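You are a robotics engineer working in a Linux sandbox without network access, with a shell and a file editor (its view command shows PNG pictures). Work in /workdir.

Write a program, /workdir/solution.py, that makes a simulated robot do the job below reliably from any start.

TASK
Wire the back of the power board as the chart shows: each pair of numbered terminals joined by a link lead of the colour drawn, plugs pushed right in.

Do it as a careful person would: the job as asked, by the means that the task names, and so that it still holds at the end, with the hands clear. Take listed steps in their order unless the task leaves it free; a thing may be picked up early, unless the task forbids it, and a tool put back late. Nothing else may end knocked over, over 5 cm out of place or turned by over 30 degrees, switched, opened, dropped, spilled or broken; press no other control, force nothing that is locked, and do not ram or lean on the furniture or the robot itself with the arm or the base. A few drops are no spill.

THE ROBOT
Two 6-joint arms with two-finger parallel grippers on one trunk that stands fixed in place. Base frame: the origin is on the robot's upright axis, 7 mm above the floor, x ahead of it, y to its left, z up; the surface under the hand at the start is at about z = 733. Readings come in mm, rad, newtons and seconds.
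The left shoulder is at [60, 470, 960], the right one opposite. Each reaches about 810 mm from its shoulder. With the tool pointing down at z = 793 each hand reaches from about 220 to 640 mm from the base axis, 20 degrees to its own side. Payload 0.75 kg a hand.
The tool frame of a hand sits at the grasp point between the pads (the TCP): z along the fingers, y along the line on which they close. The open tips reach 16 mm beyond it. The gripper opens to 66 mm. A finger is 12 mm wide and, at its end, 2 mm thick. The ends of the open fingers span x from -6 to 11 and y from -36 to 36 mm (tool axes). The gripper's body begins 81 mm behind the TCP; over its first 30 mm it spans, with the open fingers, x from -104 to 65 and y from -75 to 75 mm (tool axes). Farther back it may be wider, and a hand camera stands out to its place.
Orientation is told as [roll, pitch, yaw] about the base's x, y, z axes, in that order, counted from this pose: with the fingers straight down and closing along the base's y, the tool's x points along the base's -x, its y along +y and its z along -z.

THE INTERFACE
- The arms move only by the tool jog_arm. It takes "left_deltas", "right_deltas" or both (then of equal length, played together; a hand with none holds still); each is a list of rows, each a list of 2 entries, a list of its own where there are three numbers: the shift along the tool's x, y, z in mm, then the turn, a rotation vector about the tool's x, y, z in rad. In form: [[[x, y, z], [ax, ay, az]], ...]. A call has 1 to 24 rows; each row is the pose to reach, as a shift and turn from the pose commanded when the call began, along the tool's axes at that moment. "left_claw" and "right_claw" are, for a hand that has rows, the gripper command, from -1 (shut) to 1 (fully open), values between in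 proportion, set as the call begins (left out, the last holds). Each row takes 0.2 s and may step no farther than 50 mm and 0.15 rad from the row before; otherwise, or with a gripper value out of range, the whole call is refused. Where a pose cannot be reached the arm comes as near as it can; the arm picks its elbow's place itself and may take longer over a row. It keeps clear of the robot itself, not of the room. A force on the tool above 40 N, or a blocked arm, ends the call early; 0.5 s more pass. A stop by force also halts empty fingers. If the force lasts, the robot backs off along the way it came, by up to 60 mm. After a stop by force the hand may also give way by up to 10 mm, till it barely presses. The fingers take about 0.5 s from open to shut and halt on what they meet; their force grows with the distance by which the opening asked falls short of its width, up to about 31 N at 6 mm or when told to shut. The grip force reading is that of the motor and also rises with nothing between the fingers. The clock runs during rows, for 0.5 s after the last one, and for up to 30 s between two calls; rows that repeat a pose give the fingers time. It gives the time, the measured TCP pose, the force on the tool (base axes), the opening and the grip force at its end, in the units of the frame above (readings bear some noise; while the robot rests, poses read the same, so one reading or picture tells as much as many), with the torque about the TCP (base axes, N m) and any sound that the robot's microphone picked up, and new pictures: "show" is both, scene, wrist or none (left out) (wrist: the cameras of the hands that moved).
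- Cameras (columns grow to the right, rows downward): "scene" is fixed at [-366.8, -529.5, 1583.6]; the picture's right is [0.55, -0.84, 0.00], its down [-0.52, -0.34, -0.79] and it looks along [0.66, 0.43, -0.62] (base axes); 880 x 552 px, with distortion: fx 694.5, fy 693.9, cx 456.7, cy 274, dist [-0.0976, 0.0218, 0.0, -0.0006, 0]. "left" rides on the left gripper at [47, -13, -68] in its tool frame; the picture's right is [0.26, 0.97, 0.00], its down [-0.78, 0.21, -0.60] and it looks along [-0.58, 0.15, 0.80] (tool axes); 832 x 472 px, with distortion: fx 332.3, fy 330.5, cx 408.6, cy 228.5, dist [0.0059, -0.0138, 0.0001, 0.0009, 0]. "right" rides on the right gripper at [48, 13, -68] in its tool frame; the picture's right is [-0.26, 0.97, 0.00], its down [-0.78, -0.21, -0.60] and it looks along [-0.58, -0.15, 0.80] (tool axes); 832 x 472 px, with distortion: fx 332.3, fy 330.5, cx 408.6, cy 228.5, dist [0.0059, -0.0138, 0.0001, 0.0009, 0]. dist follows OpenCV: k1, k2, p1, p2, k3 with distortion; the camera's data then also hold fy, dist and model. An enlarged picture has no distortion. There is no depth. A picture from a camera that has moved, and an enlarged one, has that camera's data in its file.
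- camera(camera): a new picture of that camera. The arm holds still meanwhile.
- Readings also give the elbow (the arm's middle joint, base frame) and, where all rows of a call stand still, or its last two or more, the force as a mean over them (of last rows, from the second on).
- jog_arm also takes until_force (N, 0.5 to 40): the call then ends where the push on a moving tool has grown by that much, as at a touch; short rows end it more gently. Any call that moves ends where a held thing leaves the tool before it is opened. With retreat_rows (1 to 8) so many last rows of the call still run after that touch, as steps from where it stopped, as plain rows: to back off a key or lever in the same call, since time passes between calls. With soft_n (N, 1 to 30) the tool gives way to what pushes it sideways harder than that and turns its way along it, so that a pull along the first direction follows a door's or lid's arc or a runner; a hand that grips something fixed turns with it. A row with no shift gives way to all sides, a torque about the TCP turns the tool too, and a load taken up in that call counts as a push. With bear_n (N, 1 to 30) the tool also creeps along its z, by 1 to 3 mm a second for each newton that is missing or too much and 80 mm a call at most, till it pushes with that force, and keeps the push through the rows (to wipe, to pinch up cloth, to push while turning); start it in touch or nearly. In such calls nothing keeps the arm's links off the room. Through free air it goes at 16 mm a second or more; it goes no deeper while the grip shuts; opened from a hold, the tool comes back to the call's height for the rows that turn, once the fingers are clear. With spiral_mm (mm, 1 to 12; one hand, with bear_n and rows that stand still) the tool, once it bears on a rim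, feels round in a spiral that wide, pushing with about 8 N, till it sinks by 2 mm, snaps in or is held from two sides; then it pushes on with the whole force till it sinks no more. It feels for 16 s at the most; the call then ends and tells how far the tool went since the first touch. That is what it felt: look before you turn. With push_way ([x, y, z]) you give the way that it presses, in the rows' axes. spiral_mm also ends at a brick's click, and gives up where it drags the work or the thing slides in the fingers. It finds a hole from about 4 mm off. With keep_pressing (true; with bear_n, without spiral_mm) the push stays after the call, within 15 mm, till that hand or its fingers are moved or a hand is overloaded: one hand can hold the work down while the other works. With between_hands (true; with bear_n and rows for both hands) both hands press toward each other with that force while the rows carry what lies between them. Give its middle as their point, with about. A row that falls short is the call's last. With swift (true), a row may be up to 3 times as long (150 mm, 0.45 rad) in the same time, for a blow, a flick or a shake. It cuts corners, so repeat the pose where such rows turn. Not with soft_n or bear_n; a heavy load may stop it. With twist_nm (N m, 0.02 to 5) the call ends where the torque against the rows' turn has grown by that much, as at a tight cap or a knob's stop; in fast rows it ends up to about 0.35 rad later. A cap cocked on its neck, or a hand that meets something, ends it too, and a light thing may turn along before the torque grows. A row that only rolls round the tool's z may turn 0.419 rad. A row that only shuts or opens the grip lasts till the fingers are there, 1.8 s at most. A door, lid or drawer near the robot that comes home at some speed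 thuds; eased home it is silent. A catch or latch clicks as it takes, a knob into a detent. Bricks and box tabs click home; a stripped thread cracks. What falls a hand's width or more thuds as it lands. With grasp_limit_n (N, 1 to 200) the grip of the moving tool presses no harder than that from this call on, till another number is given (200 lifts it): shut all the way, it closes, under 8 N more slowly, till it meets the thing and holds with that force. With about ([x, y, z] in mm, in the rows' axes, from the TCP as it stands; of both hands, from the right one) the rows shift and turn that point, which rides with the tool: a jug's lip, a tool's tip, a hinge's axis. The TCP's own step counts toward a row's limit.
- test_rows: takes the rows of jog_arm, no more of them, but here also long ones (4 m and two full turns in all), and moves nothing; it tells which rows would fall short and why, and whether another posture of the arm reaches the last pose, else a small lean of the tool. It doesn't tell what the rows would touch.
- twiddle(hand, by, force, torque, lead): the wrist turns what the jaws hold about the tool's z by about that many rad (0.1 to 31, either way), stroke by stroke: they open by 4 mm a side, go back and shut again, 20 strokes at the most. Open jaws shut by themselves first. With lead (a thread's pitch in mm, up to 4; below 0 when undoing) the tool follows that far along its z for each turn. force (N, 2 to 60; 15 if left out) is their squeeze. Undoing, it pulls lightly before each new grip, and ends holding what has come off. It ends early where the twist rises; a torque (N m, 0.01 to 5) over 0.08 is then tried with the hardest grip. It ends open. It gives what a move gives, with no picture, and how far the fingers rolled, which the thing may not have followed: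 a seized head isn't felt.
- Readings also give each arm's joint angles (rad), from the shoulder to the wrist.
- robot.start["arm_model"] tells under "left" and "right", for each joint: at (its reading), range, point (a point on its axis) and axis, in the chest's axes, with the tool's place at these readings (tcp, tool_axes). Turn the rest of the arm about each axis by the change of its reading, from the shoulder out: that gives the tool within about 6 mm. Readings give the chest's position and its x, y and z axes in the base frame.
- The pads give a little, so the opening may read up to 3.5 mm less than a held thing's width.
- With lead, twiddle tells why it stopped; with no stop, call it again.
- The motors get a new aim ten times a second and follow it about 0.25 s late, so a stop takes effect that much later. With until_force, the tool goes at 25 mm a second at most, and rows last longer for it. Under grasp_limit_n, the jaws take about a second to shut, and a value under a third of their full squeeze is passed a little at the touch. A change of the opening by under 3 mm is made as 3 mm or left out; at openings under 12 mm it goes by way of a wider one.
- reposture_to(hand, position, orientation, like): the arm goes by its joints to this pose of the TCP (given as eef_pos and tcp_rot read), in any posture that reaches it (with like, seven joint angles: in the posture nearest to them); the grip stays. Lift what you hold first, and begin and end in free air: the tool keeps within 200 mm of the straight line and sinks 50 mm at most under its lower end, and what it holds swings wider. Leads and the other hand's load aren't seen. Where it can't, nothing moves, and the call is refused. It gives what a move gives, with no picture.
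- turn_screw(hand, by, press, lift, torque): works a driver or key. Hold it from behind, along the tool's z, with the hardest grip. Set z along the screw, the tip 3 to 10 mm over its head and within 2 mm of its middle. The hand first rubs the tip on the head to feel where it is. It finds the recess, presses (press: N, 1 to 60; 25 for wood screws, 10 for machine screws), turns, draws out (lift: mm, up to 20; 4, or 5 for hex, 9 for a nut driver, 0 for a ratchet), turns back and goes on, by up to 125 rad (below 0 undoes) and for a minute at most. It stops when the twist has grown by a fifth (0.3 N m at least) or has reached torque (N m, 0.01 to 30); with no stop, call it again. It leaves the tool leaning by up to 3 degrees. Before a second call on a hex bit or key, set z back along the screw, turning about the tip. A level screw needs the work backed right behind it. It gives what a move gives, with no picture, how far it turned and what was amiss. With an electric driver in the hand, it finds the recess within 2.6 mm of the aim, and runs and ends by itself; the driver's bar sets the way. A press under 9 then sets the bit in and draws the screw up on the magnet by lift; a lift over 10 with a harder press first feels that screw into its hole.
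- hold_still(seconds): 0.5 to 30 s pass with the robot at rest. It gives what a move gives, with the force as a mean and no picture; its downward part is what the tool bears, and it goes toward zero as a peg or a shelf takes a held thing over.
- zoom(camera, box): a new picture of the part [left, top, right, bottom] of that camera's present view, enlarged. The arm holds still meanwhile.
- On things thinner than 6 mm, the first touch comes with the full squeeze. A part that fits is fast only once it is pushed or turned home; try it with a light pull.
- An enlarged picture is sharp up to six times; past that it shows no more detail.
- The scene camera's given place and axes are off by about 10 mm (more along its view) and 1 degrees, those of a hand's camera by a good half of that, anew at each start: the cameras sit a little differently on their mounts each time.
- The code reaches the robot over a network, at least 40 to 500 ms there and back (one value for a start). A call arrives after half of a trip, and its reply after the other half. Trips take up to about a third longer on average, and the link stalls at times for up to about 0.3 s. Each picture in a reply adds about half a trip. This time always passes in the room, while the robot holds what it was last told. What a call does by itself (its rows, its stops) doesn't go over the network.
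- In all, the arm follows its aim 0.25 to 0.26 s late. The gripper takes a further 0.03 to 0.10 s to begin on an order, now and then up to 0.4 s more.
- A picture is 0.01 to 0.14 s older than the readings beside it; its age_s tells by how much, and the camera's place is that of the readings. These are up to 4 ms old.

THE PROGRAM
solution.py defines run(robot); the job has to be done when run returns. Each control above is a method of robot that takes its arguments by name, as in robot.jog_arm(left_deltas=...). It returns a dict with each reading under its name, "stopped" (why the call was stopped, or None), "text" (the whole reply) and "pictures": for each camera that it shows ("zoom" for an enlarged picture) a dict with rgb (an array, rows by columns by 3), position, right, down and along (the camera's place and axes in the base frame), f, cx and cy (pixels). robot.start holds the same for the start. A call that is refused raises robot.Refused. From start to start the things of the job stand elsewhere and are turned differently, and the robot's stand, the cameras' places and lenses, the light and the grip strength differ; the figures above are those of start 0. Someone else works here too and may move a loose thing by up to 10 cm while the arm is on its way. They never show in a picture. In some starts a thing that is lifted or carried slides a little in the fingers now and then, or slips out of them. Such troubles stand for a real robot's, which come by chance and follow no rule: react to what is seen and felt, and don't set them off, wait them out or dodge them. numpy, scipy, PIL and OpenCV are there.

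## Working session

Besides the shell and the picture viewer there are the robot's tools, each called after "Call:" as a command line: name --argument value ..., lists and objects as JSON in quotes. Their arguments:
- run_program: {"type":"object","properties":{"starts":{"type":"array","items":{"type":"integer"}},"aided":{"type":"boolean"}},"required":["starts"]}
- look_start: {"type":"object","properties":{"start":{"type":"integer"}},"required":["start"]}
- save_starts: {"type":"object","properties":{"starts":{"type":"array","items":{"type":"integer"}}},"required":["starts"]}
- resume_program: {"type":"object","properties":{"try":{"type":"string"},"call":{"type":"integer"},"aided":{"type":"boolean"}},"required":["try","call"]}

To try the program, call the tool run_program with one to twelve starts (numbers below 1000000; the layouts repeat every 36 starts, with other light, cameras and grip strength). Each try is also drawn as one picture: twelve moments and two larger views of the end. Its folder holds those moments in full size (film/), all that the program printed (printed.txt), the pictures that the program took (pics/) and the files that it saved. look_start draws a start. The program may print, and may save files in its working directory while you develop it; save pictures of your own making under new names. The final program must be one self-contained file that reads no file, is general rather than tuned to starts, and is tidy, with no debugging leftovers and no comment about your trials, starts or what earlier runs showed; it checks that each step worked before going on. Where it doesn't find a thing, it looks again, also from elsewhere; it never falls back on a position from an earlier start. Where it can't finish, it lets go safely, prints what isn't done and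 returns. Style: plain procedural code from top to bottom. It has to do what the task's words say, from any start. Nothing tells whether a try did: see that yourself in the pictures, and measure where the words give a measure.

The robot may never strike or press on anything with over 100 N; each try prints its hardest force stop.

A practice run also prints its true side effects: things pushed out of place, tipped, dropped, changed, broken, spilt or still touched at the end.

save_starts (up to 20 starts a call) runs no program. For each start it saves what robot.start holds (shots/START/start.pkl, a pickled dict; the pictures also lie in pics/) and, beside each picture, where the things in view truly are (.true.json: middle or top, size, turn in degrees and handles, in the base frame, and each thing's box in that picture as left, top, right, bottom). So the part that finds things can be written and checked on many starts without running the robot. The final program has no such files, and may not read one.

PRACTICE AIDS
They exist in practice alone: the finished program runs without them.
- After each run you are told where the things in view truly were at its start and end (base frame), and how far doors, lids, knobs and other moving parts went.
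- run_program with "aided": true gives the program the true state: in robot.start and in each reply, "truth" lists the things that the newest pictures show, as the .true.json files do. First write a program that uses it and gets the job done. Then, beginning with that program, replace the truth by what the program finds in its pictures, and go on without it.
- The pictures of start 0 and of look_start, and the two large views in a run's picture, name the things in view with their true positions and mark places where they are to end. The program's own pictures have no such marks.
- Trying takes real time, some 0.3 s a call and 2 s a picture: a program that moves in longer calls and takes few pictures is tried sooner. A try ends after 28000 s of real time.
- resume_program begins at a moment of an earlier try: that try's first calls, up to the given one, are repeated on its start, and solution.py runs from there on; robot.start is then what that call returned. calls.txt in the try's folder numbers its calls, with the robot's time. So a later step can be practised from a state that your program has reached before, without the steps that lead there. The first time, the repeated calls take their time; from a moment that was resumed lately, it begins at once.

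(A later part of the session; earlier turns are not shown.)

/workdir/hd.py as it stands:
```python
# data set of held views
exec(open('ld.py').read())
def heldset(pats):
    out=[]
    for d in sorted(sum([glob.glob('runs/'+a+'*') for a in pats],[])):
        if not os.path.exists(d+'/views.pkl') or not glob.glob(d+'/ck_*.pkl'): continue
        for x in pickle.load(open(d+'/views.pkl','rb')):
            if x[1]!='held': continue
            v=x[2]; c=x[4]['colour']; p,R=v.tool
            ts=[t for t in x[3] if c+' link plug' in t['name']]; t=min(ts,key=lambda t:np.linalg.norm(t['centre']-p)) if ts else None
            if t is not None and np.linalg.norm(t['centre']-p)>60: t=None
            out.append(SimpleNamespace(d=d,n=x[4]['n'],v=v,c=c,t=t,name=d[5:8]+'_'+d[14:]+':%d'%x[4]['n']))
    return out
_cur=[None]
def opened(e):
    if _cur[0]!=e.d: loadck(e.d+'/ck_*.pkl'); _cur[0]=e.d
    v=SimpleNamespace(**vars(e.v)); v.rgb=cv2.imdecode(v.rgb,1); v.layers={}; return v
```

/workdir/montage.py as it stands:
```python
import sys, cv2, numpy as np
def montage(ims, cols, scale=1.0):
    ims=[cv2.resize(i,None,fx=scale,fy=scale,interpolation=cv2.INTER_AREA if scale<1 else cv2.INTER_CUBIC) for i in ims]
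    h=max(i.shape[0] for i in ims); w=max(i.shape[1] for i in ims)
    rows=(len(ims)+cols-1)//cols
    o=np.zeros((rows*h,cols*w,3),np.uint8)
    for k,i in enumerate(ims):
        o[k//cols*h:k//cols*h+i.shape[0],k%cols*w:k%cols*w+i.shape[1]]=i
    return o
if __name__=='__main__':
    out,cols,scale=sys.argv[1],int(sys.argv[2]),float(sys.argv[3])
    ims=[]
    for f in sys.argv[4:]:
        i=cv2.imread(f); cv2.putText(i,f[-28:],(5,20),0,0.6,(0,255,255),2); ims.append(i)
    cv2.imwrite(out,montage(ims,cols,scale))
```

```bash
cd /workdir && cat src/g_pick.py
```

```text
# ---------------------------------------------------------------- finding and picking up plugs

def look_at(hand, point, reach):
    """An enlarged picture of what lies within reach of a point."""
    own = SimpleNamespace(K=W.lens[hand])
    own.C, own.R = camera_pose(hand, *pose(hand))
    half = np.clip(own.K[0, 0] * reach / ((point - own.C) @ own.R[:, 2]), 40, 200)
    size = half * np.array(W.frame) / W.frame[1]
    centre = np.clip(project(own, point), size, W.frame - size)
    return look(hand, np.r_[centre - size, centre + size])


def survey(hand, spot):
    """A picture from above a spot."""
    spot = np.r_[spot[:2], min(ground(spot), level(MAT)) + RADIUS]
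    camera = camera_pose(hand, np.zeros(3), np.eye(3))[0]
    take_turn(hand)
    travel(hand, *reach_out(hand, spot, camera + 270 * unit(FINGERTIP - camera), -0.25), level(90), width=66)
    view = look(hand)
    view.spot = spot
    return view


def is_fitted(plug):
    """Whether a sighting is of a plug that already stands in a socket."""
    sight = unit(middle(plug) - plug.view.C)
    return any(np.linalg.norm(np.cross(socket_at(n) + BODY / 2 * UP - plug.view.C, sight)) < 9
               for n, colour in W.fitted.items() if colour == plug.colour)


def recognise(views, guess):
    """The loose plug that enlarged pictures show near a guess, or None."""
    guesses = [other for other in find_plugs(views[-1], guess.colour, middle(guess), 45) if not is_fitted(other)]
    guesses.sort(key=lambda other: np.linalg.norm(middle(other) - middle(guess)) / 40 - other.score)
    best = None
    for other in guesses[:1] + [guess] + guesses[1:2]:
        plug = resting_plug(views, other)
        if plug.score > (best.score if best else 0.22) and not is_fitted(plug):
            best = plug
        if best and best.score > 0.38:
            break
    return best


def loose_plugs(view, colour, count, doubt):
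    """Up to so many plugs in a survey picture, each confirmed in an enlarged one; `doubt` rates their places."""
    def promise(guess):
        x, y, _ = to_board(middle(guess))
        shadowed = colour == "black" and abs(x) < 75 and abs(y - 7) < 175
        return guess.score - 0.2 * shadowed - doubt(middle(guess))

    guesses = [guess for guess in find_plugs(view, colour, view.spot, 250)
               if promise(guess) > 0.3 and ground(guess.base) < level(1) and not is_fitted(guess)]
    plugs = []
    for guess in sorted(guesses, key=promise, reverse=True)[:7]:
        plug = recognise([look_at(view.hand, middle(guess), 42)], guess)
        if plug and doubt(middle(plug)) < 1 and all(off_plug(other, middle(plug)) > 6 for other in plugs):
            plugs.append(plug)
        if len(plugs) == count:
            break
    return plugs


def clutter(plug):
    """Points, a millimetre apart, of the cords and other plugs that lie near a plug."""
    view, corner = plug.view, middle(plug) - [45, 45, 0]
    covered = np.zeros((90, 90), bool)
    for colour in COLOURS:
        top = np.nan_to_num(top_view(view, corner, covered.shape, 1.0, tint(view, colour)))
        covered |= (cv2.morphologyEx(top, cv2.MORPH_TOPHAT, disc(31)) > 0.3) & (top > 0.55)
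    points = corner + np.argwhere(covered.T[..., None])
    own = plug.base + W.board[4] * np.linspace(-BODY - TAIL, 0, 25)[:, None] * plug.axis
    own = on_level(view, project(view, own), corner[2])
    return points[np.linalg.norm(points[:, None] - own, axis=2).min(1) > RADIUS + 1]


def plan_grasp(hand, plug):
    """The best way to take a plug: by the rear of its body, from above, with the pin toward the camera."""
    yaw, dip = np.arctan2(-plug.axis[1], -plug.axis[0]), np.arcsin(-plug.axis[2])
    fixed, loose = obstacles(middle(plug), max(middle(plug)[2] - 7, ground(middle(plug)) + 1)), clutter(plug)
    ways = sorted((abs(tilt) + 2 * abs(skew) + 3 * abs(roll) + 3 * (flip or tilt - dip > 0.2), flip, skew, tilt, roll)
                  for flip in (0, 1) for skew in (0, -0.3, 0.3, -0.6, 0.6) for roll in (0, -0.17, 0.17)
                  for tilt in (0, -0.15, 0.08, 0.16, -0.3, 0.3, -0.45, 0.45, 0.6, 0.75))
    best = SimpleNamespace(cost=20.0)
    for effort, flip, skew, tilt, roll in ways:
        R = attitude(yaw + np.pi * flip + skew, tilt, roll)
        for along, dislike in ((-17, 0), (-13, 0.3), (-20, 0.4), (-9, 1.0), (-4, 3.2), (8, 3.5)):
            point = plug.base + W.board[4] * along * plug.axis
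            if effort + dislike >= best.cost or not reaches(hand, point - R @ GRIP, R):
                continue
            for room, offset, risk in ((20, 0, 0), (18, 2, 0.3), (18, -2, 0.3), (14, 0, 0.5)):
                p, width = point - R @ (GRIP + [0, offset, 0]), room + 18 * abs(R[:, 1] @ plug.axis)
                x, y, _ = ((loose - p) @ R).T
                caught = np.sum((x > -5) & (x < 11) & (np.abs(y) < width / 2 + 3))
                cost = effort + dislike + risk + min(caught / 12, 6) + max(2 - clearance(fixed, p, R, width), 0) * 3
                if cost < best.cost:
                    best = SimpleNamespace(cost=cost, p=p, R=R, width=width,
                                           fit_to_use=not flip and tilt - dip <= 0.2 and along < -5)
    return best


def inspect(hand, plug, grasp):
    """A plug's pose from two pictures taken close by, the second from above the grasp."""
    p, R = lifted(hand, grasp.p - 55 * grasp.R[:, 2], grasp.R, level(20))
    fixed = obstacles(p, level(-10))
    aside = max((lifted(hand, p + 42 * side * R[:, 1], R, p[2] + 20)[0] for side in (1, -1)),
                key=lambda at: clearance(fixed, at, R, 40) + 300 * min(joint_margin(hand, inverse(hand, at, R)), 0.05))
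    travel(hand, aside, R, level(80), width=grasp.width + 14)
    first = look_at(hand, middle(plug), 42)
    move(hand, p, R)
    plug = recognise([first, look_at(hand, middle(plug), 42)], plug)
    if plug is None:
        raise Trouble("a plug was not where it had been seen")
    return plug


def pick(hand, plug):
    """Take hold of a plug; tells whether it is held so that it can be swivelled."""
    take_turn(hand)
    grasp = plan_grasp(hand, plug)
    for _ in range(3):
        if grasp.cost >= 20:
            raise Trouble("a %s plug lies where it cannot be taken" % plug.colour)
        plug = inspect(hand, plug, grasp)
        before, grasp = grasp, plan_grasp(hand, plug)
        if grasp.cost < 20 and np.linalg.norm(grasp.p - before.p) < 25 and np.sum(grasp.R * before.R) > 2.75:
            break
    else:
        raise Trouble("a plug's place stayed unclear")
    move(hand, grasp.p - 16 * grasp.R[:, 2], grasp.R, step=15, width=grasp.width, grasp_limit_n=200)
    settle(hand, grasp.p - 15 * grasp.R[:, 2], grasp.R, 1.4, 2)
    lying = (grasp.p + grasp.R @ FINGERTIP)[2] < ground(middle(plug)) + 2.5
    for depth in (-1, 1, 3, 5) if lying else (-1, 1):
        move(hand, grasp.p - depth * UP, grasp.R, step=4, push=0 * UP)
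        if (pose(hand)[0] - grasp.p)[2] + depth > 2.2 or pressing(hand) > 9:
            break
    relax(hand)
    grip(hand, 0)
    check_hold(hand)
    move(hand, *lifted(hand, *pose(hand), grasp.p[2] + 45), step=12)
    check_hold(hand)
    return grasp.fit_to_use and 7.2 < opening(hand) / W.board[4] < 9.6


def check_hold(hand):
    if opening(hand) < 1.2:
        raise Trouble("the %s hand lost its plug" % hand)


def see_held(hand, colour):
    check_hold(hand)
    p, R = pose(hand)
    return held_plug(look_at(hand, p + R @ (GRIP + [12, 0, 10]), 28), colour)


def lane_spot(hand, y, x=-125.0):
    """The place on the mat in front of the board, nearest to a y on the board, that a hand reaches from above."""
    while distance(hand, from_board([x, y, MAT])) > 570 and y * SIDE[hand] < 300:
        y += 10 * SIDE[hand]
    return from_board([x, y, MAT + RADIUS])


def trail_down(hand, spot, toward):
    """Lift a whole short lead and lower it so that its other plug comes to lie at a spot."""
    way, hanging = unit((toward - spot) * [1, 1, 0]), GRIP - [45, 0, 0]
    p, R = reach_out(hand, spot - 25 * way + 280 * W.board[4] * UP, hanging)
    travel(hand, p, R, p[2])
    check_hold(hand)
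    for ahead, height in ((-25, 240), (10, 205), (30, 150)):
        move(hand, *reach_out(hand, spot + ahead * way + height * W.board[4] * UP, hanging), step=10)
        check_hold(hand)


def put_down(hand, spot):
    """Lay the held plug on the mat, holding it so loosely that it can turn when its pin touches."""
    p, R = reach_out(hand, spot + 4 * UP, GRIP)
    travel(hand, p + 42 * UP + 20 * R[:, 0] * [1, 1, 0], R, level(70))
    check_hold(hand)
    grip(hand, 0, 7)
    move(hand, p, R, step=6, push=0 * UP)
    grip(hand, 24)
    move(hand, *lifted(hand, *pose(hand), level(20)), step=15)
```

```bash
cd /workdir && cat src/h_fit.py src/j_job.py; cat dev/dbg.py; cat build.py
```

```text
# ---------------------------------------------------------------- fitting plugs

def upright_pose(hand, number, axis, tip):
    """The roomiest attitude that holds a plug upright over a socket, and its merit; under 0 it will not do."""
    hole, best = socket_at(number), (-9.0, None)
    fixed, lean = obstacles(hole, level(5)), from_rotvec(unit(np.cross(axis, UP)) * np.arccos(axis[2]))
    for skew in np.arange(-1.5, 1.51, 0.1):
        R = attitude(bearing(hand, hole) + skew) @ lean
        margin = min(joint_margin(hand, inverse(hand, hole + z * UP - R @ tip, R)) for z in (-14, 20))
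        if margin > 0 and axis[2] > np.cos(1.0):
            room = clearance(fixed, hole - 10 * UP - R @ tip, R, 15)
            merit = (min(room, 9) + 1) / 10 + 3 * min(margin, 0.15) - 0.1 * abs(skew)
            best = max(best, (merit, R), key=lambda entry: entry[0])
    return best


def best_angle(hand, number):
    """The angle between plug and fingers that suits a socket best, allowing for a swivel that is a little off."""
    angles = np.arange(0.26, 0.9, 0.07)
    axes = np.stack([np.sin(angles), 0 * angles, np.cos(angles)], 1)
    merits = np.array([upright_pose(hand, number, axis, GRIP + 30 * axis)[0] for axis in axes]) - angles
    return angles[1 + np.min([merits[:-2], merits[1:-1], merits[2:]], 0).argmax()]


def swivel(hand, held, angle):
    """Turn a loosely held plug in the fingers by walking the hand round its pin, which bears on a corner stop."""
    side, pivot = SIDE[hand], from_board(np.add(STOPS[hand], [(0.5, 3, -2)[W.misses[hand] % 3], 0, 0]))
    length, fixed = np.linalg.norm(held.tip - GRIP) - 1.5, obstacles(pivot, level(MAT + 1))
    plans = []
    for skew in (0.17, 0.0, 0.3):
        for roll in (0.3, 0.2, 0.1):
            frame = rot_z(W.board[3] - side * (np.pi / 2 + skew)) @ rot_x(side * roll)
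            poses = []
            for tilt, inside in np.linspace([0.68, held.angle], [np.clip(angle, 0.5, 0.68), angle], 12):
                R = frame @ attitude(0, tilt)
                poses.append((pivot - R @ (GRIP + length * np.array([np.sin(inside), 0, np.cos(inside)])), R))
            margin = min(joint_margin(hand, inverse(hand, *poses[k])) for k in (0, 6, 11))
            room = min(clearance(fixed, *poses[k], 9) for k in (0, 6, 11))
            plans.append((min(room, 6) + 100 * min(margin, 0.05), frame, poses))
    _, frame, poses = max(plans, key=lambda plan: plan[0])
    R = poses[0][1]
    start = pivot - R @ (held.tip - 1.5 * held.axis) + 5 * frame[:, 0]
    travel(hand, start + 20 * frame[:, 2] - 20 * heading(W.board[3]), R, level(35))
    check_hold(hand)
    move(hand, start + 8 * frame[:, 2], R, step=8)
    settle(hand, start, R, 1.2, 3)
    grip(hand, 0, 7)
    follow(hand, [inverse(hand, p - frame[:, 0], R) for p, R in poses[:1] + poses + poses[-1:]], push=0 * UP)
    grip(hand, 0)
    shift(hand, 3 * frame[:, 0], step=3, push=0 * UP)
    shift(hand, 45 * frame[:, 2] - 15 * heading(W.board[3]))


def point_out(hand, colour, number):
    """Swivel the held plug until it points out of the fingers as a socket needs it."""
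    held, angle, beyond = see_held(hand, colour), best_angle(hand, number), 0.1
    for _ in range(4):
        if held.score < 0.12 or held.angle > 1.9 or abs(held.axis[1]) > 0.25:
            raise Trouble("a plug sits askew in the fingers")
        if held.angle < angle + 0.2:
            return held
        swivel(hand, held, angle - beyond)
        before, held = held.angle, see_held(hand, colour)
        if held.angle > min(before - 0.1, angle + 0.55):
            W.misses[hand] += 1
        else:
            beyond += 0.7 * (held.angle - angle)
    return held


def hold_over(hand, held, number, height):
    """Bring the held plug upright over a socket, at a height on the way; gives it as seen there, and the attitude."""
    for _ in range(3):
        merit, R = upright_pose(hand, number, held.axis, held.tip)
        if merit < 0:
            raise Trouble("a plug sits awkwardly in the fingers")
        p = socket_at(number) - R @ held.tip
        if to_board(pose(hand)[0])[0] < -70:
            travel(hand, from_board([-80, SOCKETS[number - 1, 1], height]) - R @ held.tip, R, level(40))
        if np.linalg.norm(pose(hand)[0] - p) > 35 or np.sum(pose(hand)[1] * R) < 2.9:
            travel(hand, p + min(height, 40) * UP, R, p[2] + height)
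        move(hand, p + 12 * UP, R, step=8)
        seen = see_held(hand, held.colour)
        held = seen if seen.score > min(held.score, 0.3) else held
        held.view = seen.view
        if (R @ held.axis)[2] < -np.cos(0.05):
            return held, R
    raise Trouble("a plug would not stay upright")


def ring_near(view, number):
    """Where a picture shows a socket's ring, or None."""
    hole = socket_at(number)
    rings = find_rings(view, hole - [14, 14, 0], (112, 112), 0.25)
    rings = rings[np.linalg.norm(rings - hole, axis=1) < 5]
    return rings[0] if len(rings) else None


def feel_in(hand, tip, R, ring, beside):
    """Feel a pin into a socket and push it on as far as the grip allows; tells where the tip is, from the ring.

    A touch beside the ring first tells how far the tip really is from the camera.
    """
    def place():
        p, axes = pose(hand)
        return p + axes @ tip - ring

    def go(to, **options):
        move(hand, ring + to - R @ tip, R, **options)
        check_hold(hand)
        return place()

    go(beside + 5 * UP, step=5)
    for depth in (2, 4.5, 7):
        touch = go(beside - depth * UP, step=2, push=0 * UP)[2]
        if touch + depth > 2.2 or pressing(hand) > 9:
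            break
    sight = unit(tip - camera_pose(hand, np.zeros(3), np.eye(3))[0])
    tip = tip - sight * np.clip(touch, -5, 3) / (R @ sight)[2]
    offsets = np.mgrid[-4:4.1:0.25, -4:4.1:0.25, 0:1].reshape(3, -1).T
    chance = np.exp(-np.linalg.norm(offsets, axis=1) / 0.7)
    for _ in range(7):
        aim = offsets[cv2.GaussianBlur(chance.reshape(33, 33), (0, 0), 3).argmax()]
        go(place() * [1, 1, 0] + 4 * UP, step=4, push=0 * UP)
        go(aim + 3 * UP, step=4)
        landed = go(aim - 3.5 * UP, step=2, push=-1.5 * UP)
        if landed[2] < -1.6:
            aim = landed * [1, 1, 0]
            for force in (4, 8, 12, 14, 16):
                landed = go(aim + (landed[2] - 2.5) * UP, step=2, push=-force * UP)
                if landed[2] < -8 or pressing(hand) > 20 or (force > 10 and landed[2] > -3.5):
                    break
            if landed[2] < -3.5:
                break
        chance *= 1 - 0.9 * np.exp(-(np.linalg.norm((offsets - landed)[:, :2], axis=1) / 1.2) ** 4)
    relax(hand)
    return landed


def insert(hand, held, number, height):
    """Get the held plug's pin well into a socket; tells where the socket was felt, and how deep the pin is in."""
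    for attempt in range(3):
        held, R = hold_over(hand, held, number, height)
        ring = ring_near(held.view, number)
        ring = socket_at(number) if ring is None else ring
        landed = feel_in(hand, held.tip, R, ring, rot_z(2.1 * attempt) @ (6.5 * unit(R[:, 0] * [1, 1, 0])))
        if landed[2] < -4.5:
            return ring + landed * [1, 1, 0], -landed[2]
        shift(hand, 12 * UP, step=4)
    raise Trouble("the pin did not go in")


def push_home(hand, p, R, sway):
    """Press straight down over a place, then rocking to all sides, with a force that is kept by its reading."""
    excess = 0.0
    for force, x, y in ((12, 0, 0), (22, 0, 0), (29, 0, 0), (32, 1, 0), (32, -1, 0), (32, 0, 1), (32, 0, -1), (34, 0, 0)):
        z = pose(hand)[0][2]
        move(hand, np.r_[p[:2], z], R, step=1, push=np.array([sway * x, sway * y, excess - force]))
        if z - pose(hand)[0][2] < 0.6 or pressing(hand) > force:
            excess = np.clip(excess + 0.6 * (pressing(hand) - force), -8, 15)
    relax(hand)


def seat(hand, hole, depth):
    """Take a plug that stands in its socket by the tail and push it home; tells how far it still stands out."""
    R, scale = pose(hand)[1], W.board[4]
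    gap = scale * PIN - depth
    for sway in (3, 5, 7):
        grip(hand, 15)
        p = hole + (scale * BODY + gap + 2 - 5.1 * R[2, 0]) * UP - R @ FINGERTIP
        move(hand, p, R, step=6)
        settle(hand, p, R, 1.0, 2)
        grip(hand, 0)
        check_hold(hand)
        try:
            push_home(hand, p, R, sway)
        except Trouble:
            gap = min(gap, 3.0)
            continue
        # The tail tapers, so the opening tells how far above the plug's body the fingertips hold it.
        tips = pose(hand)[0] + pose(hand)[1] @ FINGERTIP
        gap = tips[2] - hole[2] - scale * BODY - 2.7 * (6.6 * scale - opening(hand)) + R[2, 0]
        if gap < 2:
            break
    grip(hand, 16)
    shift(hand, 12 * UP - 30 * R[:, 2], step=15)
    if not -6 < gap < scale * PIN - 3:
        raise Trouble("a plug did not stay in its socket")
    return gap


# ---------------------------------------------------------------- the job

def nearest_hand(point):
    return min(HANDS, key=lambda hand: distance(hand, point))


def search_spots():
    """Places to look at, beside the board first."""
    places = ((-110, 280), (0, 510), (-120, 80), (0, 80), (30, 290), (-110, 540), (130, 450), (30, 650))
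    return [from_board([x, side * y, MAT]) for x, y in places for side in (1, -1)]


def take_stock():
    """Note where the leads' plugs lie beside the board, by colour and side."""
    for hand in reversed(HANDS):
        for spot in search_spots()[HANDS.index(hand):4:2]:
            view = survey(hand, spot)
            for colour in COLOURS:
                if (colour, hand) not in W.stock:
                    plugs = loose_plugs(view, colour, 2, lambda place: 0.35)
                    if plugs:
                        W.stock[colour, hand] = np.array([middle(plug) for plug in plugs])


def choose_lead(colour, *numbers):
    """The lead for a link, with the order of its two sockets and the hand for each."""
    long = colour in ("black", "green")
    far = {hand: max(distance(hand, socket_at(n)) for n in numbers) for hand in HANDS}
    hand = min(HANDS, key=lambda h: max(far[h], 640) + 40 * ((colour, h) not in W.stock)
               - 0.1 * SIDE[h] * SOCKETS[numbers[0] - 1, 1])
    ends = [(n, nearest_hand(socket_at(n)) if long and distance(hand, socket_at(n)) > 660 else hand)
            for n in sorted(numbers, key=lambda n: np.linalg.norm(SOCKETS[n - 1] - STOPS[hand][:2]))]
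    if long and (colour, ends[0][1]) not in W.stock:
        ends.reverse()
    side = ends[0][1] if (colour, ends[0][1]) in W.stock else OTHER[ends[0][1]]
    return SimpleNamespace(colour=colour, long=long, ends=ends, failed=[],
                           place=np.mean(W.stock.pop((colour, side), [lane_spot(hand, 0)]), 0))


def search(lead):
    """The handiest loose plug of a lead: near where it was last, else wherever it may have got to."""
    others = [place for (colour, _), places in W.stock.items() if colour == lead.colour for place in places]
    tether = 430 if lead.long else 260

    def beyond(place):
        return np.linalg.norm(place - socket_at(lead.anchor)) - tether if lead.anchor else 0

    def doubt(place):
        away = np.linalg.norm(place - lead.place)
        foreign = beyond(place) > 0 or any(np.linalg.norm(place - other) < min(away, 150) for other in others)
        return foreign + min(away / 1000, 0.2)

    spots = sorted((spot for spot in search_spots() if beyond(spot) < 70), key=lambda s: np.linalg.norm(s - lead.place))
    best = None
    for count, spot in enumerate([lead.place] + spots):
        view = survey(lead.hand if distance(lead.hand, spot) < 620 else nearest_hand(spot), spot)
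        for plug in loose_plugs(view, lead.colour, 1 if lead.anchor else 2, doubt):
            failures = sum(np.linalg.norm((plug.base - place)[:2]) < 8 for place in lead.failed)
            for hand in HANDS:
                if distance(hand, plug.base) < 760:
                    cost = plan_grasp(hand, plug).cost + 3 * failures + 4 * (hand != lead.hand) - 3 * min(plug.score, 0.5)
                    best = (cost, plug, hand) if best is None or cost < best[0] else best
        if best and (lead.anchor or best[0] < 7 + 3 * count):
            break
    if best is None:
        raise Trouble("no loose %s plug was found" % lead.colour)
    return best[1:]


def stage(hand, lead, number):
    """Lay the held plug in front of the board for the hand that is to fit it."""
    side = SIDE[lead.hand]
    spot = lane_spot(lead.hand, SOCKETS[(lead.anchor or number) - 1, 1] if hand == lead.hand else -300 * side)
    while hand != lead.hand and side * spot[1] < 0:
        spot = lane_spot(lead.hand, to_board(spot)[1] + 10 * side)
    if not lead.anchor and not lead.long:
        trail_down(hand, spot + 110 * SIDE[hand] * heading(W.board[3] + np.pi / 2), spot)
    lead.place = spot
    put_down(hand, spot)


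def fit_plug(lead, number):
    """One try at getting a plug of a lead into a socket."""
    plug, hand = search(lead)
    lead.place = middle(plug)
    lead.failed.append(plug.base)
    if not pick(hand, plug) or hand != lead.hand:
        stage(hand, lead, number)
        return
    trailing = not lead.anchor and not lead.long
    if trailing:
        lead.place = lane_spot(hand, (STOPS[hand][1] + SOCKETS[number - 1, 1]) / 2 - 50 * SIDE[hand])
        trail_down(hand, lead.place, from_board(STOPS[hand]))
    held = point_out(hand, lead.colour, number)
    gap = seat(hand, *insert(hand, held, number, 18 if trailing else 50))
    W.fitted[number] = lead.colour
    if gap >= 2:
        W.proud.add(number)


def let_go(spot_for):
    """After a mishap, put down what is still held and get the hands clear; tells where it was put, if anywhere."""
    spot = None
    for hand in HANDS:
        try:
            relax(hand)
            over_board = ground(pose(hand)[0] + pose(hand)[1] @ [15, 0, 40]) > pose(hand)[0][2] - 45 > level(MAT + 10)
            if 1.2 < opening(hand) < 12 and not over_board:
                move(hand, *lifted(hand, *pose(hand), level(70)), step=10)
                spot = spot_for(hand)
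                put_down(hand, spot)
        except Trouble as trouble:
            print("While putting a plug down:", trouble)
        try:
            if opening(hand) < 15:
                grip(hand, 18)
            if pose(hand)[0][2] < level(85):
                move(hand, *lifted(hand, *pose(hand), level(90)), step=15)
        except Trouble as trouble:
            print("While getting clear:", trouble)
    return spot


def wire(lead):
    """Fit those of a lead's plugs that are still loose."""
    for number, lead.hand in lead.ends:
        lead.anchor = next((n for n, _ in lead.ends if n in W.fitted), None)
        for _ in range(8):
            if number in W.fitted:
                break
            try:
                fit_plug(lead, number)
            except Trouble as trouble:
                print("Socket %d: %s" % (number, trouble))
                spot = let_go(lambda hand: lane_spot(hand, SOCKETS[(lead.anchor or number) - 1, 1]))
                lead.place = lead.place if spot is None else spot
        if number not in W.fitted:
            return


def check_board():
    """Look over the board and strike off each socket that shows its bare ring and no plug."""
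    for hand in HANDS:
        survey(hand, from_board([-45, 70 * SIDE[hand], 0]))
        view = look_at(hand, from_board([0, 70 * SIDE[hand], 0]), 100)
        for number, colour in list(W.fitted.items()):
            if (ring_near(view, number) is not None
                    and likeness(view, colour, socket_at(number)[None], -UP[None], (2.5,))[0] < 0.1):
                print("Socket %d is empty again" % number)
                del W.fitted[number]


def run(robot):
    begin(robot)
    try:
        calibrate()
        take_stock()
        leads = []
        for link in LINKS:
            leads.append(choose_lead(*link))
            wire(leads[-1])
        check_board()
        for lead in leads:
            wire(lead)
        for hand in HANDS:
            take_turn(hand)
    except Trouble as trouble:
        print("Stopped:", trouble)
        let_go(lambda hand: lane_spot(hand, 0))
    undone = ["%d to %d (%s)" % (a, b, colour) for colour, a, b in LINKS if {a, b} - (set(W.fitted) - W.proud)]
    print("Not done: " + ", ".join(undone) if undone else "All seven links are plugged in.")
# ---------------------------------------------------------------- development only
import pickle, base64, zlib, time, traceback
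np.set_printoptions(suppress=True, linewidth=170, precision=2)
LOG=[]; DBG=SimpleNamespace(n=0,truth=[],scene=None)
class Spy:
    def __init__(s,r): s.r=r; s.start=r.start; s.Refused=r.Refused; DBG.truth=r.start.get('truth') or []
    def __getattr__(s,name):
        def f(**kw):
            out=getattr(s.r,name)(**kw); DBG.n+=1
            if out.get('truth'): DBG.truth=out['truth']
            LOG.append((DBG.n,name,kw,{k:v for k,v in out.items() if k!='pictures'}))
            return out
        return f
def checkpoint(name):
    st={k:v for k,v in vars(W).items() if k not in('robot',)}
    st['reading']={k:v for k,v in W.reading.items() if k not in('pictures','truth')}
    pickle.dump((DBG.n,st),open(f'ck_{name}.pkl','wb')); say('ck',name)
def restore(robot):
    DBG.n,st=pickle.loads(zlib.decompress(base64.b64decode(STATE))); vars(W).update(st); W.robot=Spy(robot)
    if 'left_eef_pos' in robot.start: W.reading=robot.start
    if not hasattr(W,'aim'): W.aim={}; W.strain={}; forget_aim('left'); forget_aim('right')
def dump(): pickle.dump(LOG,open('log.pkl','wb'))
def tplugs(colour=''): return [t for t in DBG.truth if colour+' link plug' in t['name']]
def near(hand):
    p,R=pose(hand); t=min(tplugs(),key=lambda t:np.linalg.norm(t['centre']-p))
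    return f"plug{t['centre']} y{t.get('yaw')} t{t.get('tilt')} intool{np.round(R.T@(np.array(t['centre'])-p),1)}"
def stt(h):
    r=W.reading; return f"p{np.round(pose(h)[0],1)} F{r[h+'_wrist_force']} w{r[h+'_gripper_width']} s{np.round(W.strain[h]*1000).astype(int)}"
def szoom(P,half=60):
    if DBG.scene is None: DBG.scene=as_view(W.robot.camera(camera='scene')['pictures']['scene'])
    u=project(DBG.scene,np.array(P,float))
    r=W.robot.zoom(camera='scene',box=[int(v) for v in (max(0,u[0]-half*1.75),max(0,u[1]-half),min(880,u[0]+half*1.75),min(552,u[1]+half))]); savepic((r['pictures']['zoom']['rgb']*1.4).clip(0,255).astype(np.uint8),'scene')
def aimbox(hand,P,half):
    C,R=camera_pose(hand,*pose(hand)); u=project(SimpleNamespace(C=C,R=R,K=W.lens[hand]),np.array(P,float))
    w=half*832/472; x=np.clip(u[0],w,832-w); y=np.clip(u[1],half,472-half)
    return look(hand,(x-w,y-half,x+w,y+half))
rad=np.radians
def watch(hand,P,az,el,dist,go=True):
    """put a camera so that it sees P from about azimuth az, elevation el"""
    best=None; rng=np.random.default_rng(0)
    for k in range(6000):
        s=rng.uniform()**2; a,e,d=az+s*rng.uniform(-1,1),el+s*rng.uniform(-.1,.4),dist+s*rng.uniform(0,200)
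        cost=abs(a-az)+abs(e-el)+(d-dist)/400
        if best is not None and cost>best[0]: continue
        R=attitude(a+rng.uniform(-.6,.6),rng.uniform(-.3,1.3),rng.uniform(-.3,.3)); C=P-d*(heading(a)*np.cos(e)-UP*np.sin(e))
        c0,A=camera_pose(hand,np.zeros(3),R); p=C-c0; x,y,z=A.T@(P-C)
        if z<=0 or abs(x/z)>.6 or not -.55<y/z<-.15 or p[2]<W.top+45: continue
        body=p+np.array([[65,0,-81],[65,0,-200],[0,0,-270]])@R.T
        if (body[:,2]<np.where(body[:,0]<220,870,810)).any(): continue
        q=inverse(hand,p,R)
        if joint_margin(hand,q)>0.05: best=(cost,q,(a,e,d))
    if best is None: print('no watch pose'); return
    print('watch',np.array(best[2]))
    if go: swing(hand,best[1],width=66)
def lean_of(hand):
    """in-hand angle of the nearest plug from truth"""
    p,R=pose(hand); t=min(tplugs(),key=lambda t:np.linalg.norm(t['centre']-p)); a,b=rad(t.get('yaw',0)-90),rad(t['tilt'])
    c=[R.T@(s*heading(a)*np.sin(b)-UP*np.cos(b)) for s in(1,-1)]; c+=[-x for x in c]; d=min([x for x in c if x[0]+x[2]>0],key=lambda d:abs(d[1]))
    return 'inhand %.0f/%.0f'%(np.degrees(np.arctan2(d[0],d[2])),np.degrees(d[1]))

def drawplug(im,v,pl,col=(255,255,0),txt=None):
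    s=W.board[4]; sight=unit(pl.base-v.C); ac=unit(np.cross(pl.axis,sight)); al=np.cross(sight,ac)*abs(pl.axis@sight)
    half=[(PIN,.4,1),(PIN,1.1,0),(PIN-2,1.75,0),(0,1.75,4.6),(0,3.6,3.5),(0,5,0),(-BODY,5,0),(-BODY,3.6,-3.5),(-BODY-TAIL,2.6,0)]
    P=pl.base+s*np.array(half+[(a,-b,c) for a,b,c in half[::-1]])@np.array([pl.axis,ac,al]); u=project(v,P)
    cv2.polylines(im,[np.round(u.clip(-9e3,9e3)*16).astype(np.int32)],True,col,1,cv2.LINE_AA,4)
    cv2.putText(im,txt if txt is not None else '%.2f'%pl.score,tuple(int(x) for x in u[0].clip(-9e3,9e3)+[14,0]),0,.5,col,1,cv2.LINE_AA)

DBG.k=0; DBG.views=[]; DBG.verbose=False
def keep(kind,v,**kw):
    u=SimpleNamespace(**{k:x for k,x in vars(v).items() if k!='layers'}); u.rgb=cv2.imencode('.jpg',v.rgb,[1,97,cv2.IMWRITE_JPEG_SAMPLING_FACTOR,0x111111])[1]; u.board=W.board.copy()
    DBG.views.append((v.hand,kind,u,DBG.truth,kw))
def savepic(im,name):
    DBG.k+=1; cv2.putText(im,f'{DBG.n} {name}',(5,22),0,.7,(255,255,0),2); cv2.imwrite(f'd{DBG.n:04d}_{name}.jpg',im[...,::-1])
def truth_held(hand,colour):
    p,R=pose(hand); ts=tplugs(colour)
    if not ts: return ''
    t=min(ts,key=lambda t:np.linalg.norm(t['centre']-p)); return f"truth{t['centre']} y{t.get('yaw')} t{t.get('tilt')}" if np.linalg.norm(t['centre']-p)<60 else ''
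def wrap(name,after=None,before=None):
    if name not in globals(): return
    f=globals()[name]
    def g(*a,**k):
        if before: before(*a,**k)
        r=f(*a,**k)
        if after: after(r,*a,**k)
        return r
    globals()[name]=g
def say(*a): print(f'[{DBG.n}]',*a,file=open('say.txt','a'))
def tnear(P,colour):
    ts=tplugs(colour)
    if not ts: return ''
    t=min(ts,key=lambda t:np.linalg.norm(t['centre']-P)); return 'truth d%s t%s'%(np.round(t['centre']-P).astype(int).tolist(),t.get('tilt')) if np.linalg.norm(t['centre']-P)<40 else ''
def _loose(r,v,colour,*a):
    if not DBG.searching: return
    im=v.rgb.copy()
    for p in r: drawplug(im,v,p,(0,255,255))
    savepic(im,'survey'); keep('survey',v,colour=colour,n=DBG.n); say('survey',v.hand,colour,to_board(v.spot).round(),[(to_board(p.base)[:2].round().astype(int).tolist(),round(float(p.score),2)) for p in r])
DBG.searching=False
def _recognise(r,views,guess):
    kind='inspect' if len(views)>1 else 'confirm'; ims=[]
    for v in views:
        im=v.rgb.copy(); dot=project(v,middle(guess)).clip(-9e3,9e3).astype(int); cv2.circle(im,tuple(dot),4,(255,0,255),-1)
        if r is not None: drawcont(im,v,r.base,r.axis)
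        ims.append(cv2.resize(im,(832,472)) if len(views)==1 else cv2.resize(im,(832,472))[:,208:624]); keep(kind,v,colour=guess.colour,n=DBG.n,base=guess.base,axis=guess.axis)
    savepic(np.hstack(ims),kind+('_no' if r is None else ''))
    if r is None: say(kind,'NONE',guess.colour,to_board(middle(guess)).round(),'%.2f'%guess.score)
    else: say(kind,r.colour,to_board(r.base),r.axis,'s%d'%(100*r.score),'t%.0f'%np.degrees(np.arccos(-r.axis[2])),'moved',r.base-guess.base,tnear(r.base-11*r.axis,r.colour))
def _held(r,v,colour,*a):
    hand=v.hand; p,R=v.tool; im=v.rgb.copy(); drawcont(im,v,p+R@r.base,R@r.axis); savepic(im,'held'); keep('held',v,colour=colour,n=DBG.n)
    a=R@r.axis; say('held angle %.0f y %.1f out %.1f tip'%(np.degrees(r.angle),np.degrees(r.axis[1]),(r.base-GRIP)@r.axis),r.tip,'s%d'%(100*r.score),'w',opening(hand),'world y%.0f t%.0f'%(np.degrees(np.arctan2(a[1],a[0]))-90,np.degrees(np.arccos(-a[2]))),truth_held(hand,colour))
def _follow(r,hand,path,push=None,**k):
    if r: say('STOPPED',r)
    if DBG.verbose: p,R=pose(hand); g,A=forward(hand,path[-1]); say('   at',to_board(p+R@[10,0,35])*W.board[4],'miss',p-g+(R-A)@[10,0,35],'push',push,'F',W.reading[hand+'_wrist_force'],'w',opening(hand))
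def verbose(on): return lambda *a,**k: setattr(DBG,'verbose',on)
def _seat(r,h,hole,*a):
    DBG.verbose=False; v=look_at(h,hole,40); savepic(v.rgb.copy(),'seated'); keep('seated',v,hole=hole,n=DBG.n)
    ts=tplugs()
    ts=[t for t in ts if np.linalg.norm((t['centre']-hole)[:2])<14]; say('SEATED gap %.1f'%r,[(t['centre'],t.get('tilt')) for t in ts])
def overview(h):
    v=survey(h,from_board([-45,40*SIDE[h],0])); savepic(v.rgb.copy(),'board')
def hooks():
    global print
    import builtins
    def print(*a,**k):
        if 'file' in k: builtins.print(*a,**k)
        else: say('!!',*a); builtins.print(f'[{DBG.n}]',*[str(x)[:70] for x in a])
    wrap('look',lambda r,*a:setattr(DBG,'last',r)); wrap('loose_plugs',_loose); wrap('recognise',_recognise); wrap('held_plug',_held); wrap('follow',_follow)
    wrap('search',lambda r,l:(setattr(DBG,'searching',False),say('chosen',to_board(r[0].base).round(),r[1])),lambda l:setattr(DBG,'searching',True))
    wrap('plan_grasp',lambda r,h,p,*a:say('   plan',h,'%.2f'%r.cost,getattr(r,'width',None),getattr(r,'fit_to_use',None)))
    wrap('pick',lambda r,h,*a:say('picked',r,'w',opening(h)))
    wrap('ring_near',lambda r,v,n:say('ring',n,None if r is None else r-socket_at(n)))
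    wrap('pick',verbose(False),verbose(True)); wrap('insert',verbose(False),verbose(True)); wrap('seat',_seat,verbose(True)); wrap('let_go',None,lambda *a:(setattr(DBG,'verbose',False),setattr(DBG,'searching',False),savepic(look(min(HANDS,key=lambda h:-np.linalg.norm(pose(h)[0]-parking(h)))).rgb.copy(),'trouble')))
    wrap('swivel',verbose(False),lambda h,held,a,*k:(say('swivel to %.0f'%np.degrees(a),k),setattr(DBG,'verbose',True)))
    wrap('fit_plug',None,lambda l,n:say('=== FIT',l.colour,n,l.hand)); wrap('stage',None,lambda *a:say('stage'))
    wrap('take_stock',lambda r:say('stock',{k:to_board(p)[:,:2].round().astype(int).tolist() for k,p in W.stock.items()}))
    DBG.wired=0
    def _wire(r,l):
        DBG.wired+=1
        if DBG.wired<=7: overview(min(HANDS,key=lambda h:abs(pose(h)[0][1]))); checkpoint('w%d'%DBG.wired)
    wrap('wire',_wire); wrap('check_board',lambda r:savepic(DBG.last.rgb.copy(),'final'))
def finish(): pickle.dump(DBG.views,open('views.pkl','wb'))
def drawcont(im,v,base,axis,col=(0,255,255)):
    a,b,w=contour(v,base[None],axis[None])
    for s,e,k in zip(a[0],b[0],w[0]):
        if k>0.2: cv2.line(im,tuple(np.round(s.clip(-9e3,9e3)*16).astype(int)),tuple(np.round(e.clip(-9e3,9e3)*16).astype(int)),col,1,cv2.LINE_AA,4)
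import sys,glob,pickle,zlib,base64
# build.py [driver [checkpoint]]
src=''.join(open(f).read() for f in sorted(glob.glob('src/*.py')))
if len(sys.argv)>1:
    src+=open('dev/dbg.py').read()
    if len(sys.argv)>2:
        f=glob.glob(sys.argv[2])[0]; b=open(f,'rb').read(); print(f,'call',pickle.loads(b)[0])
        src+='STATE=%r\n'%base64.b64encode(zlib.compress(b))
    src+=open('dev/'+sys.argv[1]+'.py').read()
open('solution.py','w').write(src.rstrip()+'\n')
compile(src,'solution.py','exec')
```

```bash
cd /workdir && cat dm.py t43.py ld.py sl.sh; grep -n "stock\|=== FIT\|!!" runs/031_start10/say.txt | cut -c1-420 | head -70
```

```text
import sys,glob,cv2,os,re
from montage import montage
# dm.py run cols scale [regex] [lo-hi]
fs=[f for d in sorted(glob.glob(f'runs/{sys.argv[1]}'+('' if '_' in sys.argv[1] else '*'))) for f in sorted(glob.glob(d+'/d*.jpg'))]
if len(sys.argv)>4: fs=[f for f in fs if re.search(sys.argv[4],os.path.basename(f))]
if len(sys.argv)>5: lo,hi=map(int,sys.argv[5].split('-')); fs=[f for f in fs if lo<=int(os.path.basename(f)[1:5])<=hi]
cv2.imwrite('tmp/m.png',montage([cv2.resize(cv2.imread(f),(832,474)) for f in fs],int(sys.argv[2]),float(sys.argv[3]))); print(len(fs))
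exec(open('hd.py').read())
import re
S=heldset(sys.argv[1].split(',')); ims=[]; seen=set()
for e in S:
    m=re.search(r'\[%d\] ring (\d+) (.*)'%e.n,open(e.d+'/say.txt').read())
    if not m or (e.d,m.group(1)) in seen: continue
    seen.add((e.d,m.group(1))); v=opened(e); n=int(m.group(1)); u=project(v,socket_at(n)+3*UP)
    im=cv2.getRectSubPix(v.rgb,(200,200),tuple(map(float,u))); cv2.putText(im,e.name[1:].split(':')[0]+' %d'%n,(3,20),0,.7,(0,0,255),2); ims.append(im[...,::-1])
cv2.imwrite('tmp/m.png',montage(ims,15,.55)); print(len(ims))
import glob,os,json,pickle,sys
exec(''.join(open(f).read() for f in sorted(glob.glob('src/*.py'))))
exec(open('dev/dbg.py').read())
from montage import montage
def loadpic(f):
    pic={k:(np.array(v) if isinstance(v,list) else v) for k,v in json.load(open(f[:-4]+'.json')).items()}
    pic['rgb']=cv2.imread(f)[...,::-1].copy(); return pic
def runpics(d):
    return [f for f in sorted(glob.glob(d+'/pics/*.png'),key=lambda f:int(os.path.basename(f).split('_')[0])) if not os.path.basename(f).startswith('000')]
def loadck(f):
    n,st=pickle.load(open(glob.glob(f)[0],'rb')); vars(W).update(st)
def pview(f,hand):
    """view with calibrated pose, from the saved picture"""
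    v=as_view(loadpic(f)); place,axes=W.camera[hand]; R=v.R@axes.T; p=v.C-R@place
    v.motors=inverse(hand,p+W.stand[hand],R); v.hand=hand; v.tool=forward(hand,v.motors+W.offset[hand]); v.C,v.R=camera_pose(hand,*v.tool); return v
def poly(im,v,P,col=(0,255,0),closed=True):
    u=project(v,np.array(P,float)); cv2.polylines(im,[np.round(u*16).astype(np.int32)],closed,col,1,cv2.LINE_AA,4)
def dot(im,v,P,col=(0,0,255)):
    for u in np.atleast_2d(project(v,np.array(P,float))): cv2.circle(im,tuple(np.round(u*16).astype(int)),32,col,-1,cv2.LINE_AA,4)
def drawboard(im,v):
    for s,y in((1,143),(-1,-130)):
        for z in(-30,-40): poly(im,v,from_board([[-73,y,z],[-63,y,z],[-63,y+24*s,z],[-39,y+24*s,z],[-39,y+34*s,z],[-73,y+34*s,z]]))
    poly(im,v,from_board([[-62,-153,-23],[62,-153,-23],[62,167,-23],[-62,167,-23]]),(255,0,0)); dot(im,v,from_board(SOCKETS))
def loadviews(d):
    out=pickle.load(open(d+'/views.pkl','rb'))
    for o in out: o[2].rgb=cv2.imdecode(o[2].rgb,1)
    return out
def fixview(v):
    v.layers={}; v.tool=forward(v.hand,v.motors+W.offset[v.hand]); v.width=getattr(v,'width',66); return v
def loadviews(d):
    out=pickle.load(open(d+'/views.pkl','rb'))
    for o in out: o[2].rgb=cv2.imdecode(o[2].rgb,1); o[2].layers={}
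    return out
#!/bin/bash
# sl.sh run start lo hi
awk -F'[][]' -v a=$3 -v b=$4 '$2>=a && $2<=b' runs/$1_start$2/say.txt | grep -v "   plan" | sed -E 's/ +/ /g; s/([0-9]\.[0-9])[0-9]+/\1/g; s/push None //' | cut -c1-170
15:[61] stock {('red', 'right'): [[-142, -317], [-80, -295]], ('yellow', 'right'): [[21, -550]], ('black', 'right'): [[-100, -254]], ('red', 'left'): [[-144, 274], [-126, 325]], ('black', 'left'): [[-125, 222]], ('green', 'left'): [[-101, 335], [-91, 372]], ('yellow', 'left'): [[56, 577], [54, 566]]}
16:[61] === FIT red 1 left
75:[123] === FIT red 4 left
131:[180] === FIT yellow 8 left
147:[193] !! Socket 8: the left hand lost its plug
148:[198] === FIT yellow 8 left
204:[258] === FIT yellow 9 left
260:[315] === FIT yellow 7 left
282:[343] === FIT yellow 7 left
341:[407] === FIT yellow 11 left
411:[479] === FIT red 5 left
432:[505] === FIT red 5 left
490:[568] === FIT red 6 left
549:[628] === FIT black 10 left
610:[692] === FIT black 12 left
684:[768] !! Socket 12: the left hand lost its plug
685:[773] === FIT black 12 left
695:[780] !! Socket 12: a black plug lies where it cannot be taken
696:[784] === FIT black 12 left
702:[787] !! Socket 12: a black plug lies where it cannot be taken
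703:[790] === FIT black 12 left
723:[810] !! Socket 12: a black plug lies where it cannot be taken
724:[814] === FIT black 12 left
735:[822] !! Socket 12: a plug was not where it had been seen
736:[826] === FIT black 12 left
755:[843] !! Socket 12: a plug was not where it had been seen
756:[847] === FIT black 12 left
765:[854] !! Socket 12: a plug was not where it had been seen
766:[858] === FIT black 12 left
775:[865] !! Socket 12: a plug was not where it had been seen
777:[871] === FIT black 14 right
843:[936] === FIT black 2 left
900:[995] === FIT green 3 left
957:[1052] === FIT green 13 right
974:[1070] === FIT green 13 right
1017:[1114] !! Socket 13: a plug would not stay upright
1018:[1124] === FIT green 13 right
1099:[1189] === FIT black 12 left
1107:[1195] !! Socket 12: a black plug lies where it cannot be taken
1108:[1198] === FIT black 12 left
1121:[1208] !! Socket 12: a plug was not where it had been seen
1122:[1212] === FIT black 12 left
1130:[1216] !! Socket 12: a black plug lies where it cannot be taken
1131:[1219] === FIT black 12 left
1155:[1241] !! Socket 12: a plug sits awkwardly in the fingers
1156:[1251] === FIT black 12 left
1193:[1286] !! Socket 12: a plug sits askew in the fingers
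1194:[1296] === FIT black 12 left
1213:[1311] !! Socket 12: a plug's place stayed unclear
1214:[1315] === FIT black 12 left
1240:[1337] !! Socket 12: a plug sits askew in the fingers
1241:[1347] === FIT black 12 left
1270:[1374] !! Socket 12: a plug sits askew in the fingers
1271:[1386] !! Not done: 10 to 12 (black)
1272:[1386] !! fitted 13
```

```bash
cd /workdir && grep -n "stock\|=== FIT\|!!\|SEATED" runs/031_start2/say.txt | cut -c1-420 | head -70; cat dev/full.py; cat t40.py
```

```text
14:[60] stock {('red', 'right'): [[-61, -324], [-149, -290]], ('yellow', 'right'): [[32, -536]], ('black', 'right'): [[-158, -217], [-126, -251]], ('red', 'left'): [[-88, 219], [-116, 335]], ('yellow', 'left'): [[-86, 520], [-71, 551]], ('black', 'left'): [[-122, 283], [-120, 252]], ('green', 'left'): [[-136, 392], [-75, 368]]}
15:[60] === FIT red 4 right
70:[121] SEATED gap 1.4 []
71:[121] === FIT red 1 right
99:[147] !! Socket 1: a plug sits askew in the fingers
100:[157] === FIT red 1 right
127:[183] !! Socket 1: stopped in row 2 (right hand): the held thing left the tool; the commanded pose is now the measured one
128:[188] === FIT red 1 right
151:[210] !! Socket 1: stopped in row 2 (right hand): the held thing left the tool; the commanded pose is now the measured one
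152:[215] === FIT red 1 right
196:[259] SEATED gap -1.3 []
198:[261] === FIT yellow 9 right
253:[321] SEATED gap 0.1 [([514.0, -163.0, 794.0], 1)]
254:[321] === FIT yellow 8 right
312:[380] SEATED gap 0.6 [([534.0, -115.0, 794.0], 1)]
314:[382] === FIT yellow 11 right
335:[408] === FIT yellow 11 right
392:[469] SEATED gap 0.1 [([510.0, -218.0, 794.0], 0)]
393:[469] === FIT yellow 7 right
412:[488] === FIT yellow 7 right
487:[568] SEATED gap 1.6 [([508.0, -110.0, 797.0], 1)]
489:[570] === FIT red 6 right
512:[597] === FIT red 6 right
576:[666] SEATED gap 0.5 [([483.0, -105.0, 794.0], 0)]
577:[666] === FIT red 5 right
631:[721] SEATED gap -0.1 [([503.0, -56.0, 794.0], 0)]
633:[723] === FIT black 12 right
690:[781] SEATED gap 0.2 []
691:[781] === FIT black 10 right
744:[835] SEATED gap 0.8 []
746:[837] === FIT black 2 right
770:[860] === FIT black 2 right
817:[905] !! Socket 2: something is in the right hand's way
818:[909] === FIT black 2 right
856:[944] !! Socket 2: a plug sits awkwardly in the fingers
857:[954] === FIT black 2 right
897:[990] !! Socket 2: a plug would not stay upright
898:[1000] === FIT black 2 right
1044:[1139] !! Socket 2: the pin did not go in
1045:[1149] === FIT black 2 right
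1125:[1232] !! Socket 2: the right hand lost its plug
1126:[1237] === FIT black 2 right
1139:[1245] !! Socket 2: a plug was not where it had been seen
1140:[1249] === FIT black 2 right
1152:[1257] !! Socket 2: a plug was not where it had been seen
1154:[1263] === FIT green 3 right
1175:[1285] === FIT green 3 right
1237:[1349] SEATED gap -1.1 [([502.0, -3.0, 794.0], 1)]
1238:[1349] === FIT green 13 right
1259:[1370] === FIT green 13 right
1312:[1426] SEATED gap 0.5 [([506.0, -250.0, 794.0], 2)]
1338:[1438] === FIT black 2 right
1351:[1447] !! Socket 2: a plug was not where it had been seen
1352:[1451] === FIT black 2 right
1385:[1478] !! Socket 2: a plug was not where it had been seen
1386:[1482] === FIT black 2 right
1398:[1491] !! Socket 2: a plug was not where it had been seen
1399:[1495] === FIT black 2 right
1411:[1503] !! Socket 2: a black plug lies where it cannot be taken
1412:[1507] === FIT black 2 right
1425:[1516] !! Socket 2: a plug was not where it had been seen
1426:[1520] === FIT black 2 right
1438:[1528] !! Socket 2: a plug was not where it had been seen
1439:[1532] === FIT black 2 right
1474:[1564] !! Socket 2: a plug was not where it had been seen
1475:[1568] === FIT black 2 right
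1490:[1581] !! Socket 2: a plug was not where it had been seen
1491:[1585] !! Not done: 2 to 14 (black)
1492:[1585] !! fitted 12
_run=run
def run(robot):
    hooks()
    try: _run(Spy(robot)); print('fitted',len(W.fitted))
    except Exception: traceback.print_exc(file=__import__('sys').stdout)
    finish()
exec(open('hd.py').read())
# seated views
ims=[];rows=[]
for d in sorted(glob.glob('runs/'+sys.argv[1]+'*')):
    loadck(d+'/ck_*.pkl')
    for x in loadviews(d):
        if x[1]!='seated': continue
        v=x[2]; v.layers={}; hole=x[4]['hole']; n=1+int(np.argmin([np.linalg.norm(socket_at(k)-hole) for k in range(1,15)])); c=[l[0] for l in LINKS if n in l[1:]][0]
        import re
        rs=[m for m in re.findall(r'\[(\d+)\] ring (\d+) \[(.*)\]',open(d+'/say.txt').read()) if int(m[0])<x[4]['n'] and int(m[1])==n]
        ring=socket_at(n)+np.array(rs[-1][2].split(),float)
        ts=[t for t in x[3] if 'link plug' in t['name']]; t=min(ts,key=lambda t:np.linalg.norm(t['centre']-hole))
        pl=standing_plug(v,c,ring); gap=(pl.base-ring)[2]
        rows.append((d[14:],n,gap,pl.score,np.degrees(np.arccos(-pl.axis[2])),t['centre'][2],t.get('tilt')))
        im=v.rgb.copy(); drawplug(im,v,pl,(0,255,255),'%s:%d %.1f %.2f'%(d[14:],n,gap,pl.score))
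        if '%s:%d'%(d[14:],n) in sys.argv[2].split(): ims.append(im[...,::-1]); ims.append(v.rgb[...,::-1])
for s in sorted({r[0] for r in rows}): print(s,' | '.join('%d %.1f %.2f t%.0f z%d t%s'%r[1:] for r in rows if r[0]==s))
cv2.imwrite('tmp/m.png',montage([cv2.resize(i,(832,474)) for i in ims[:16]],4,.5))
```

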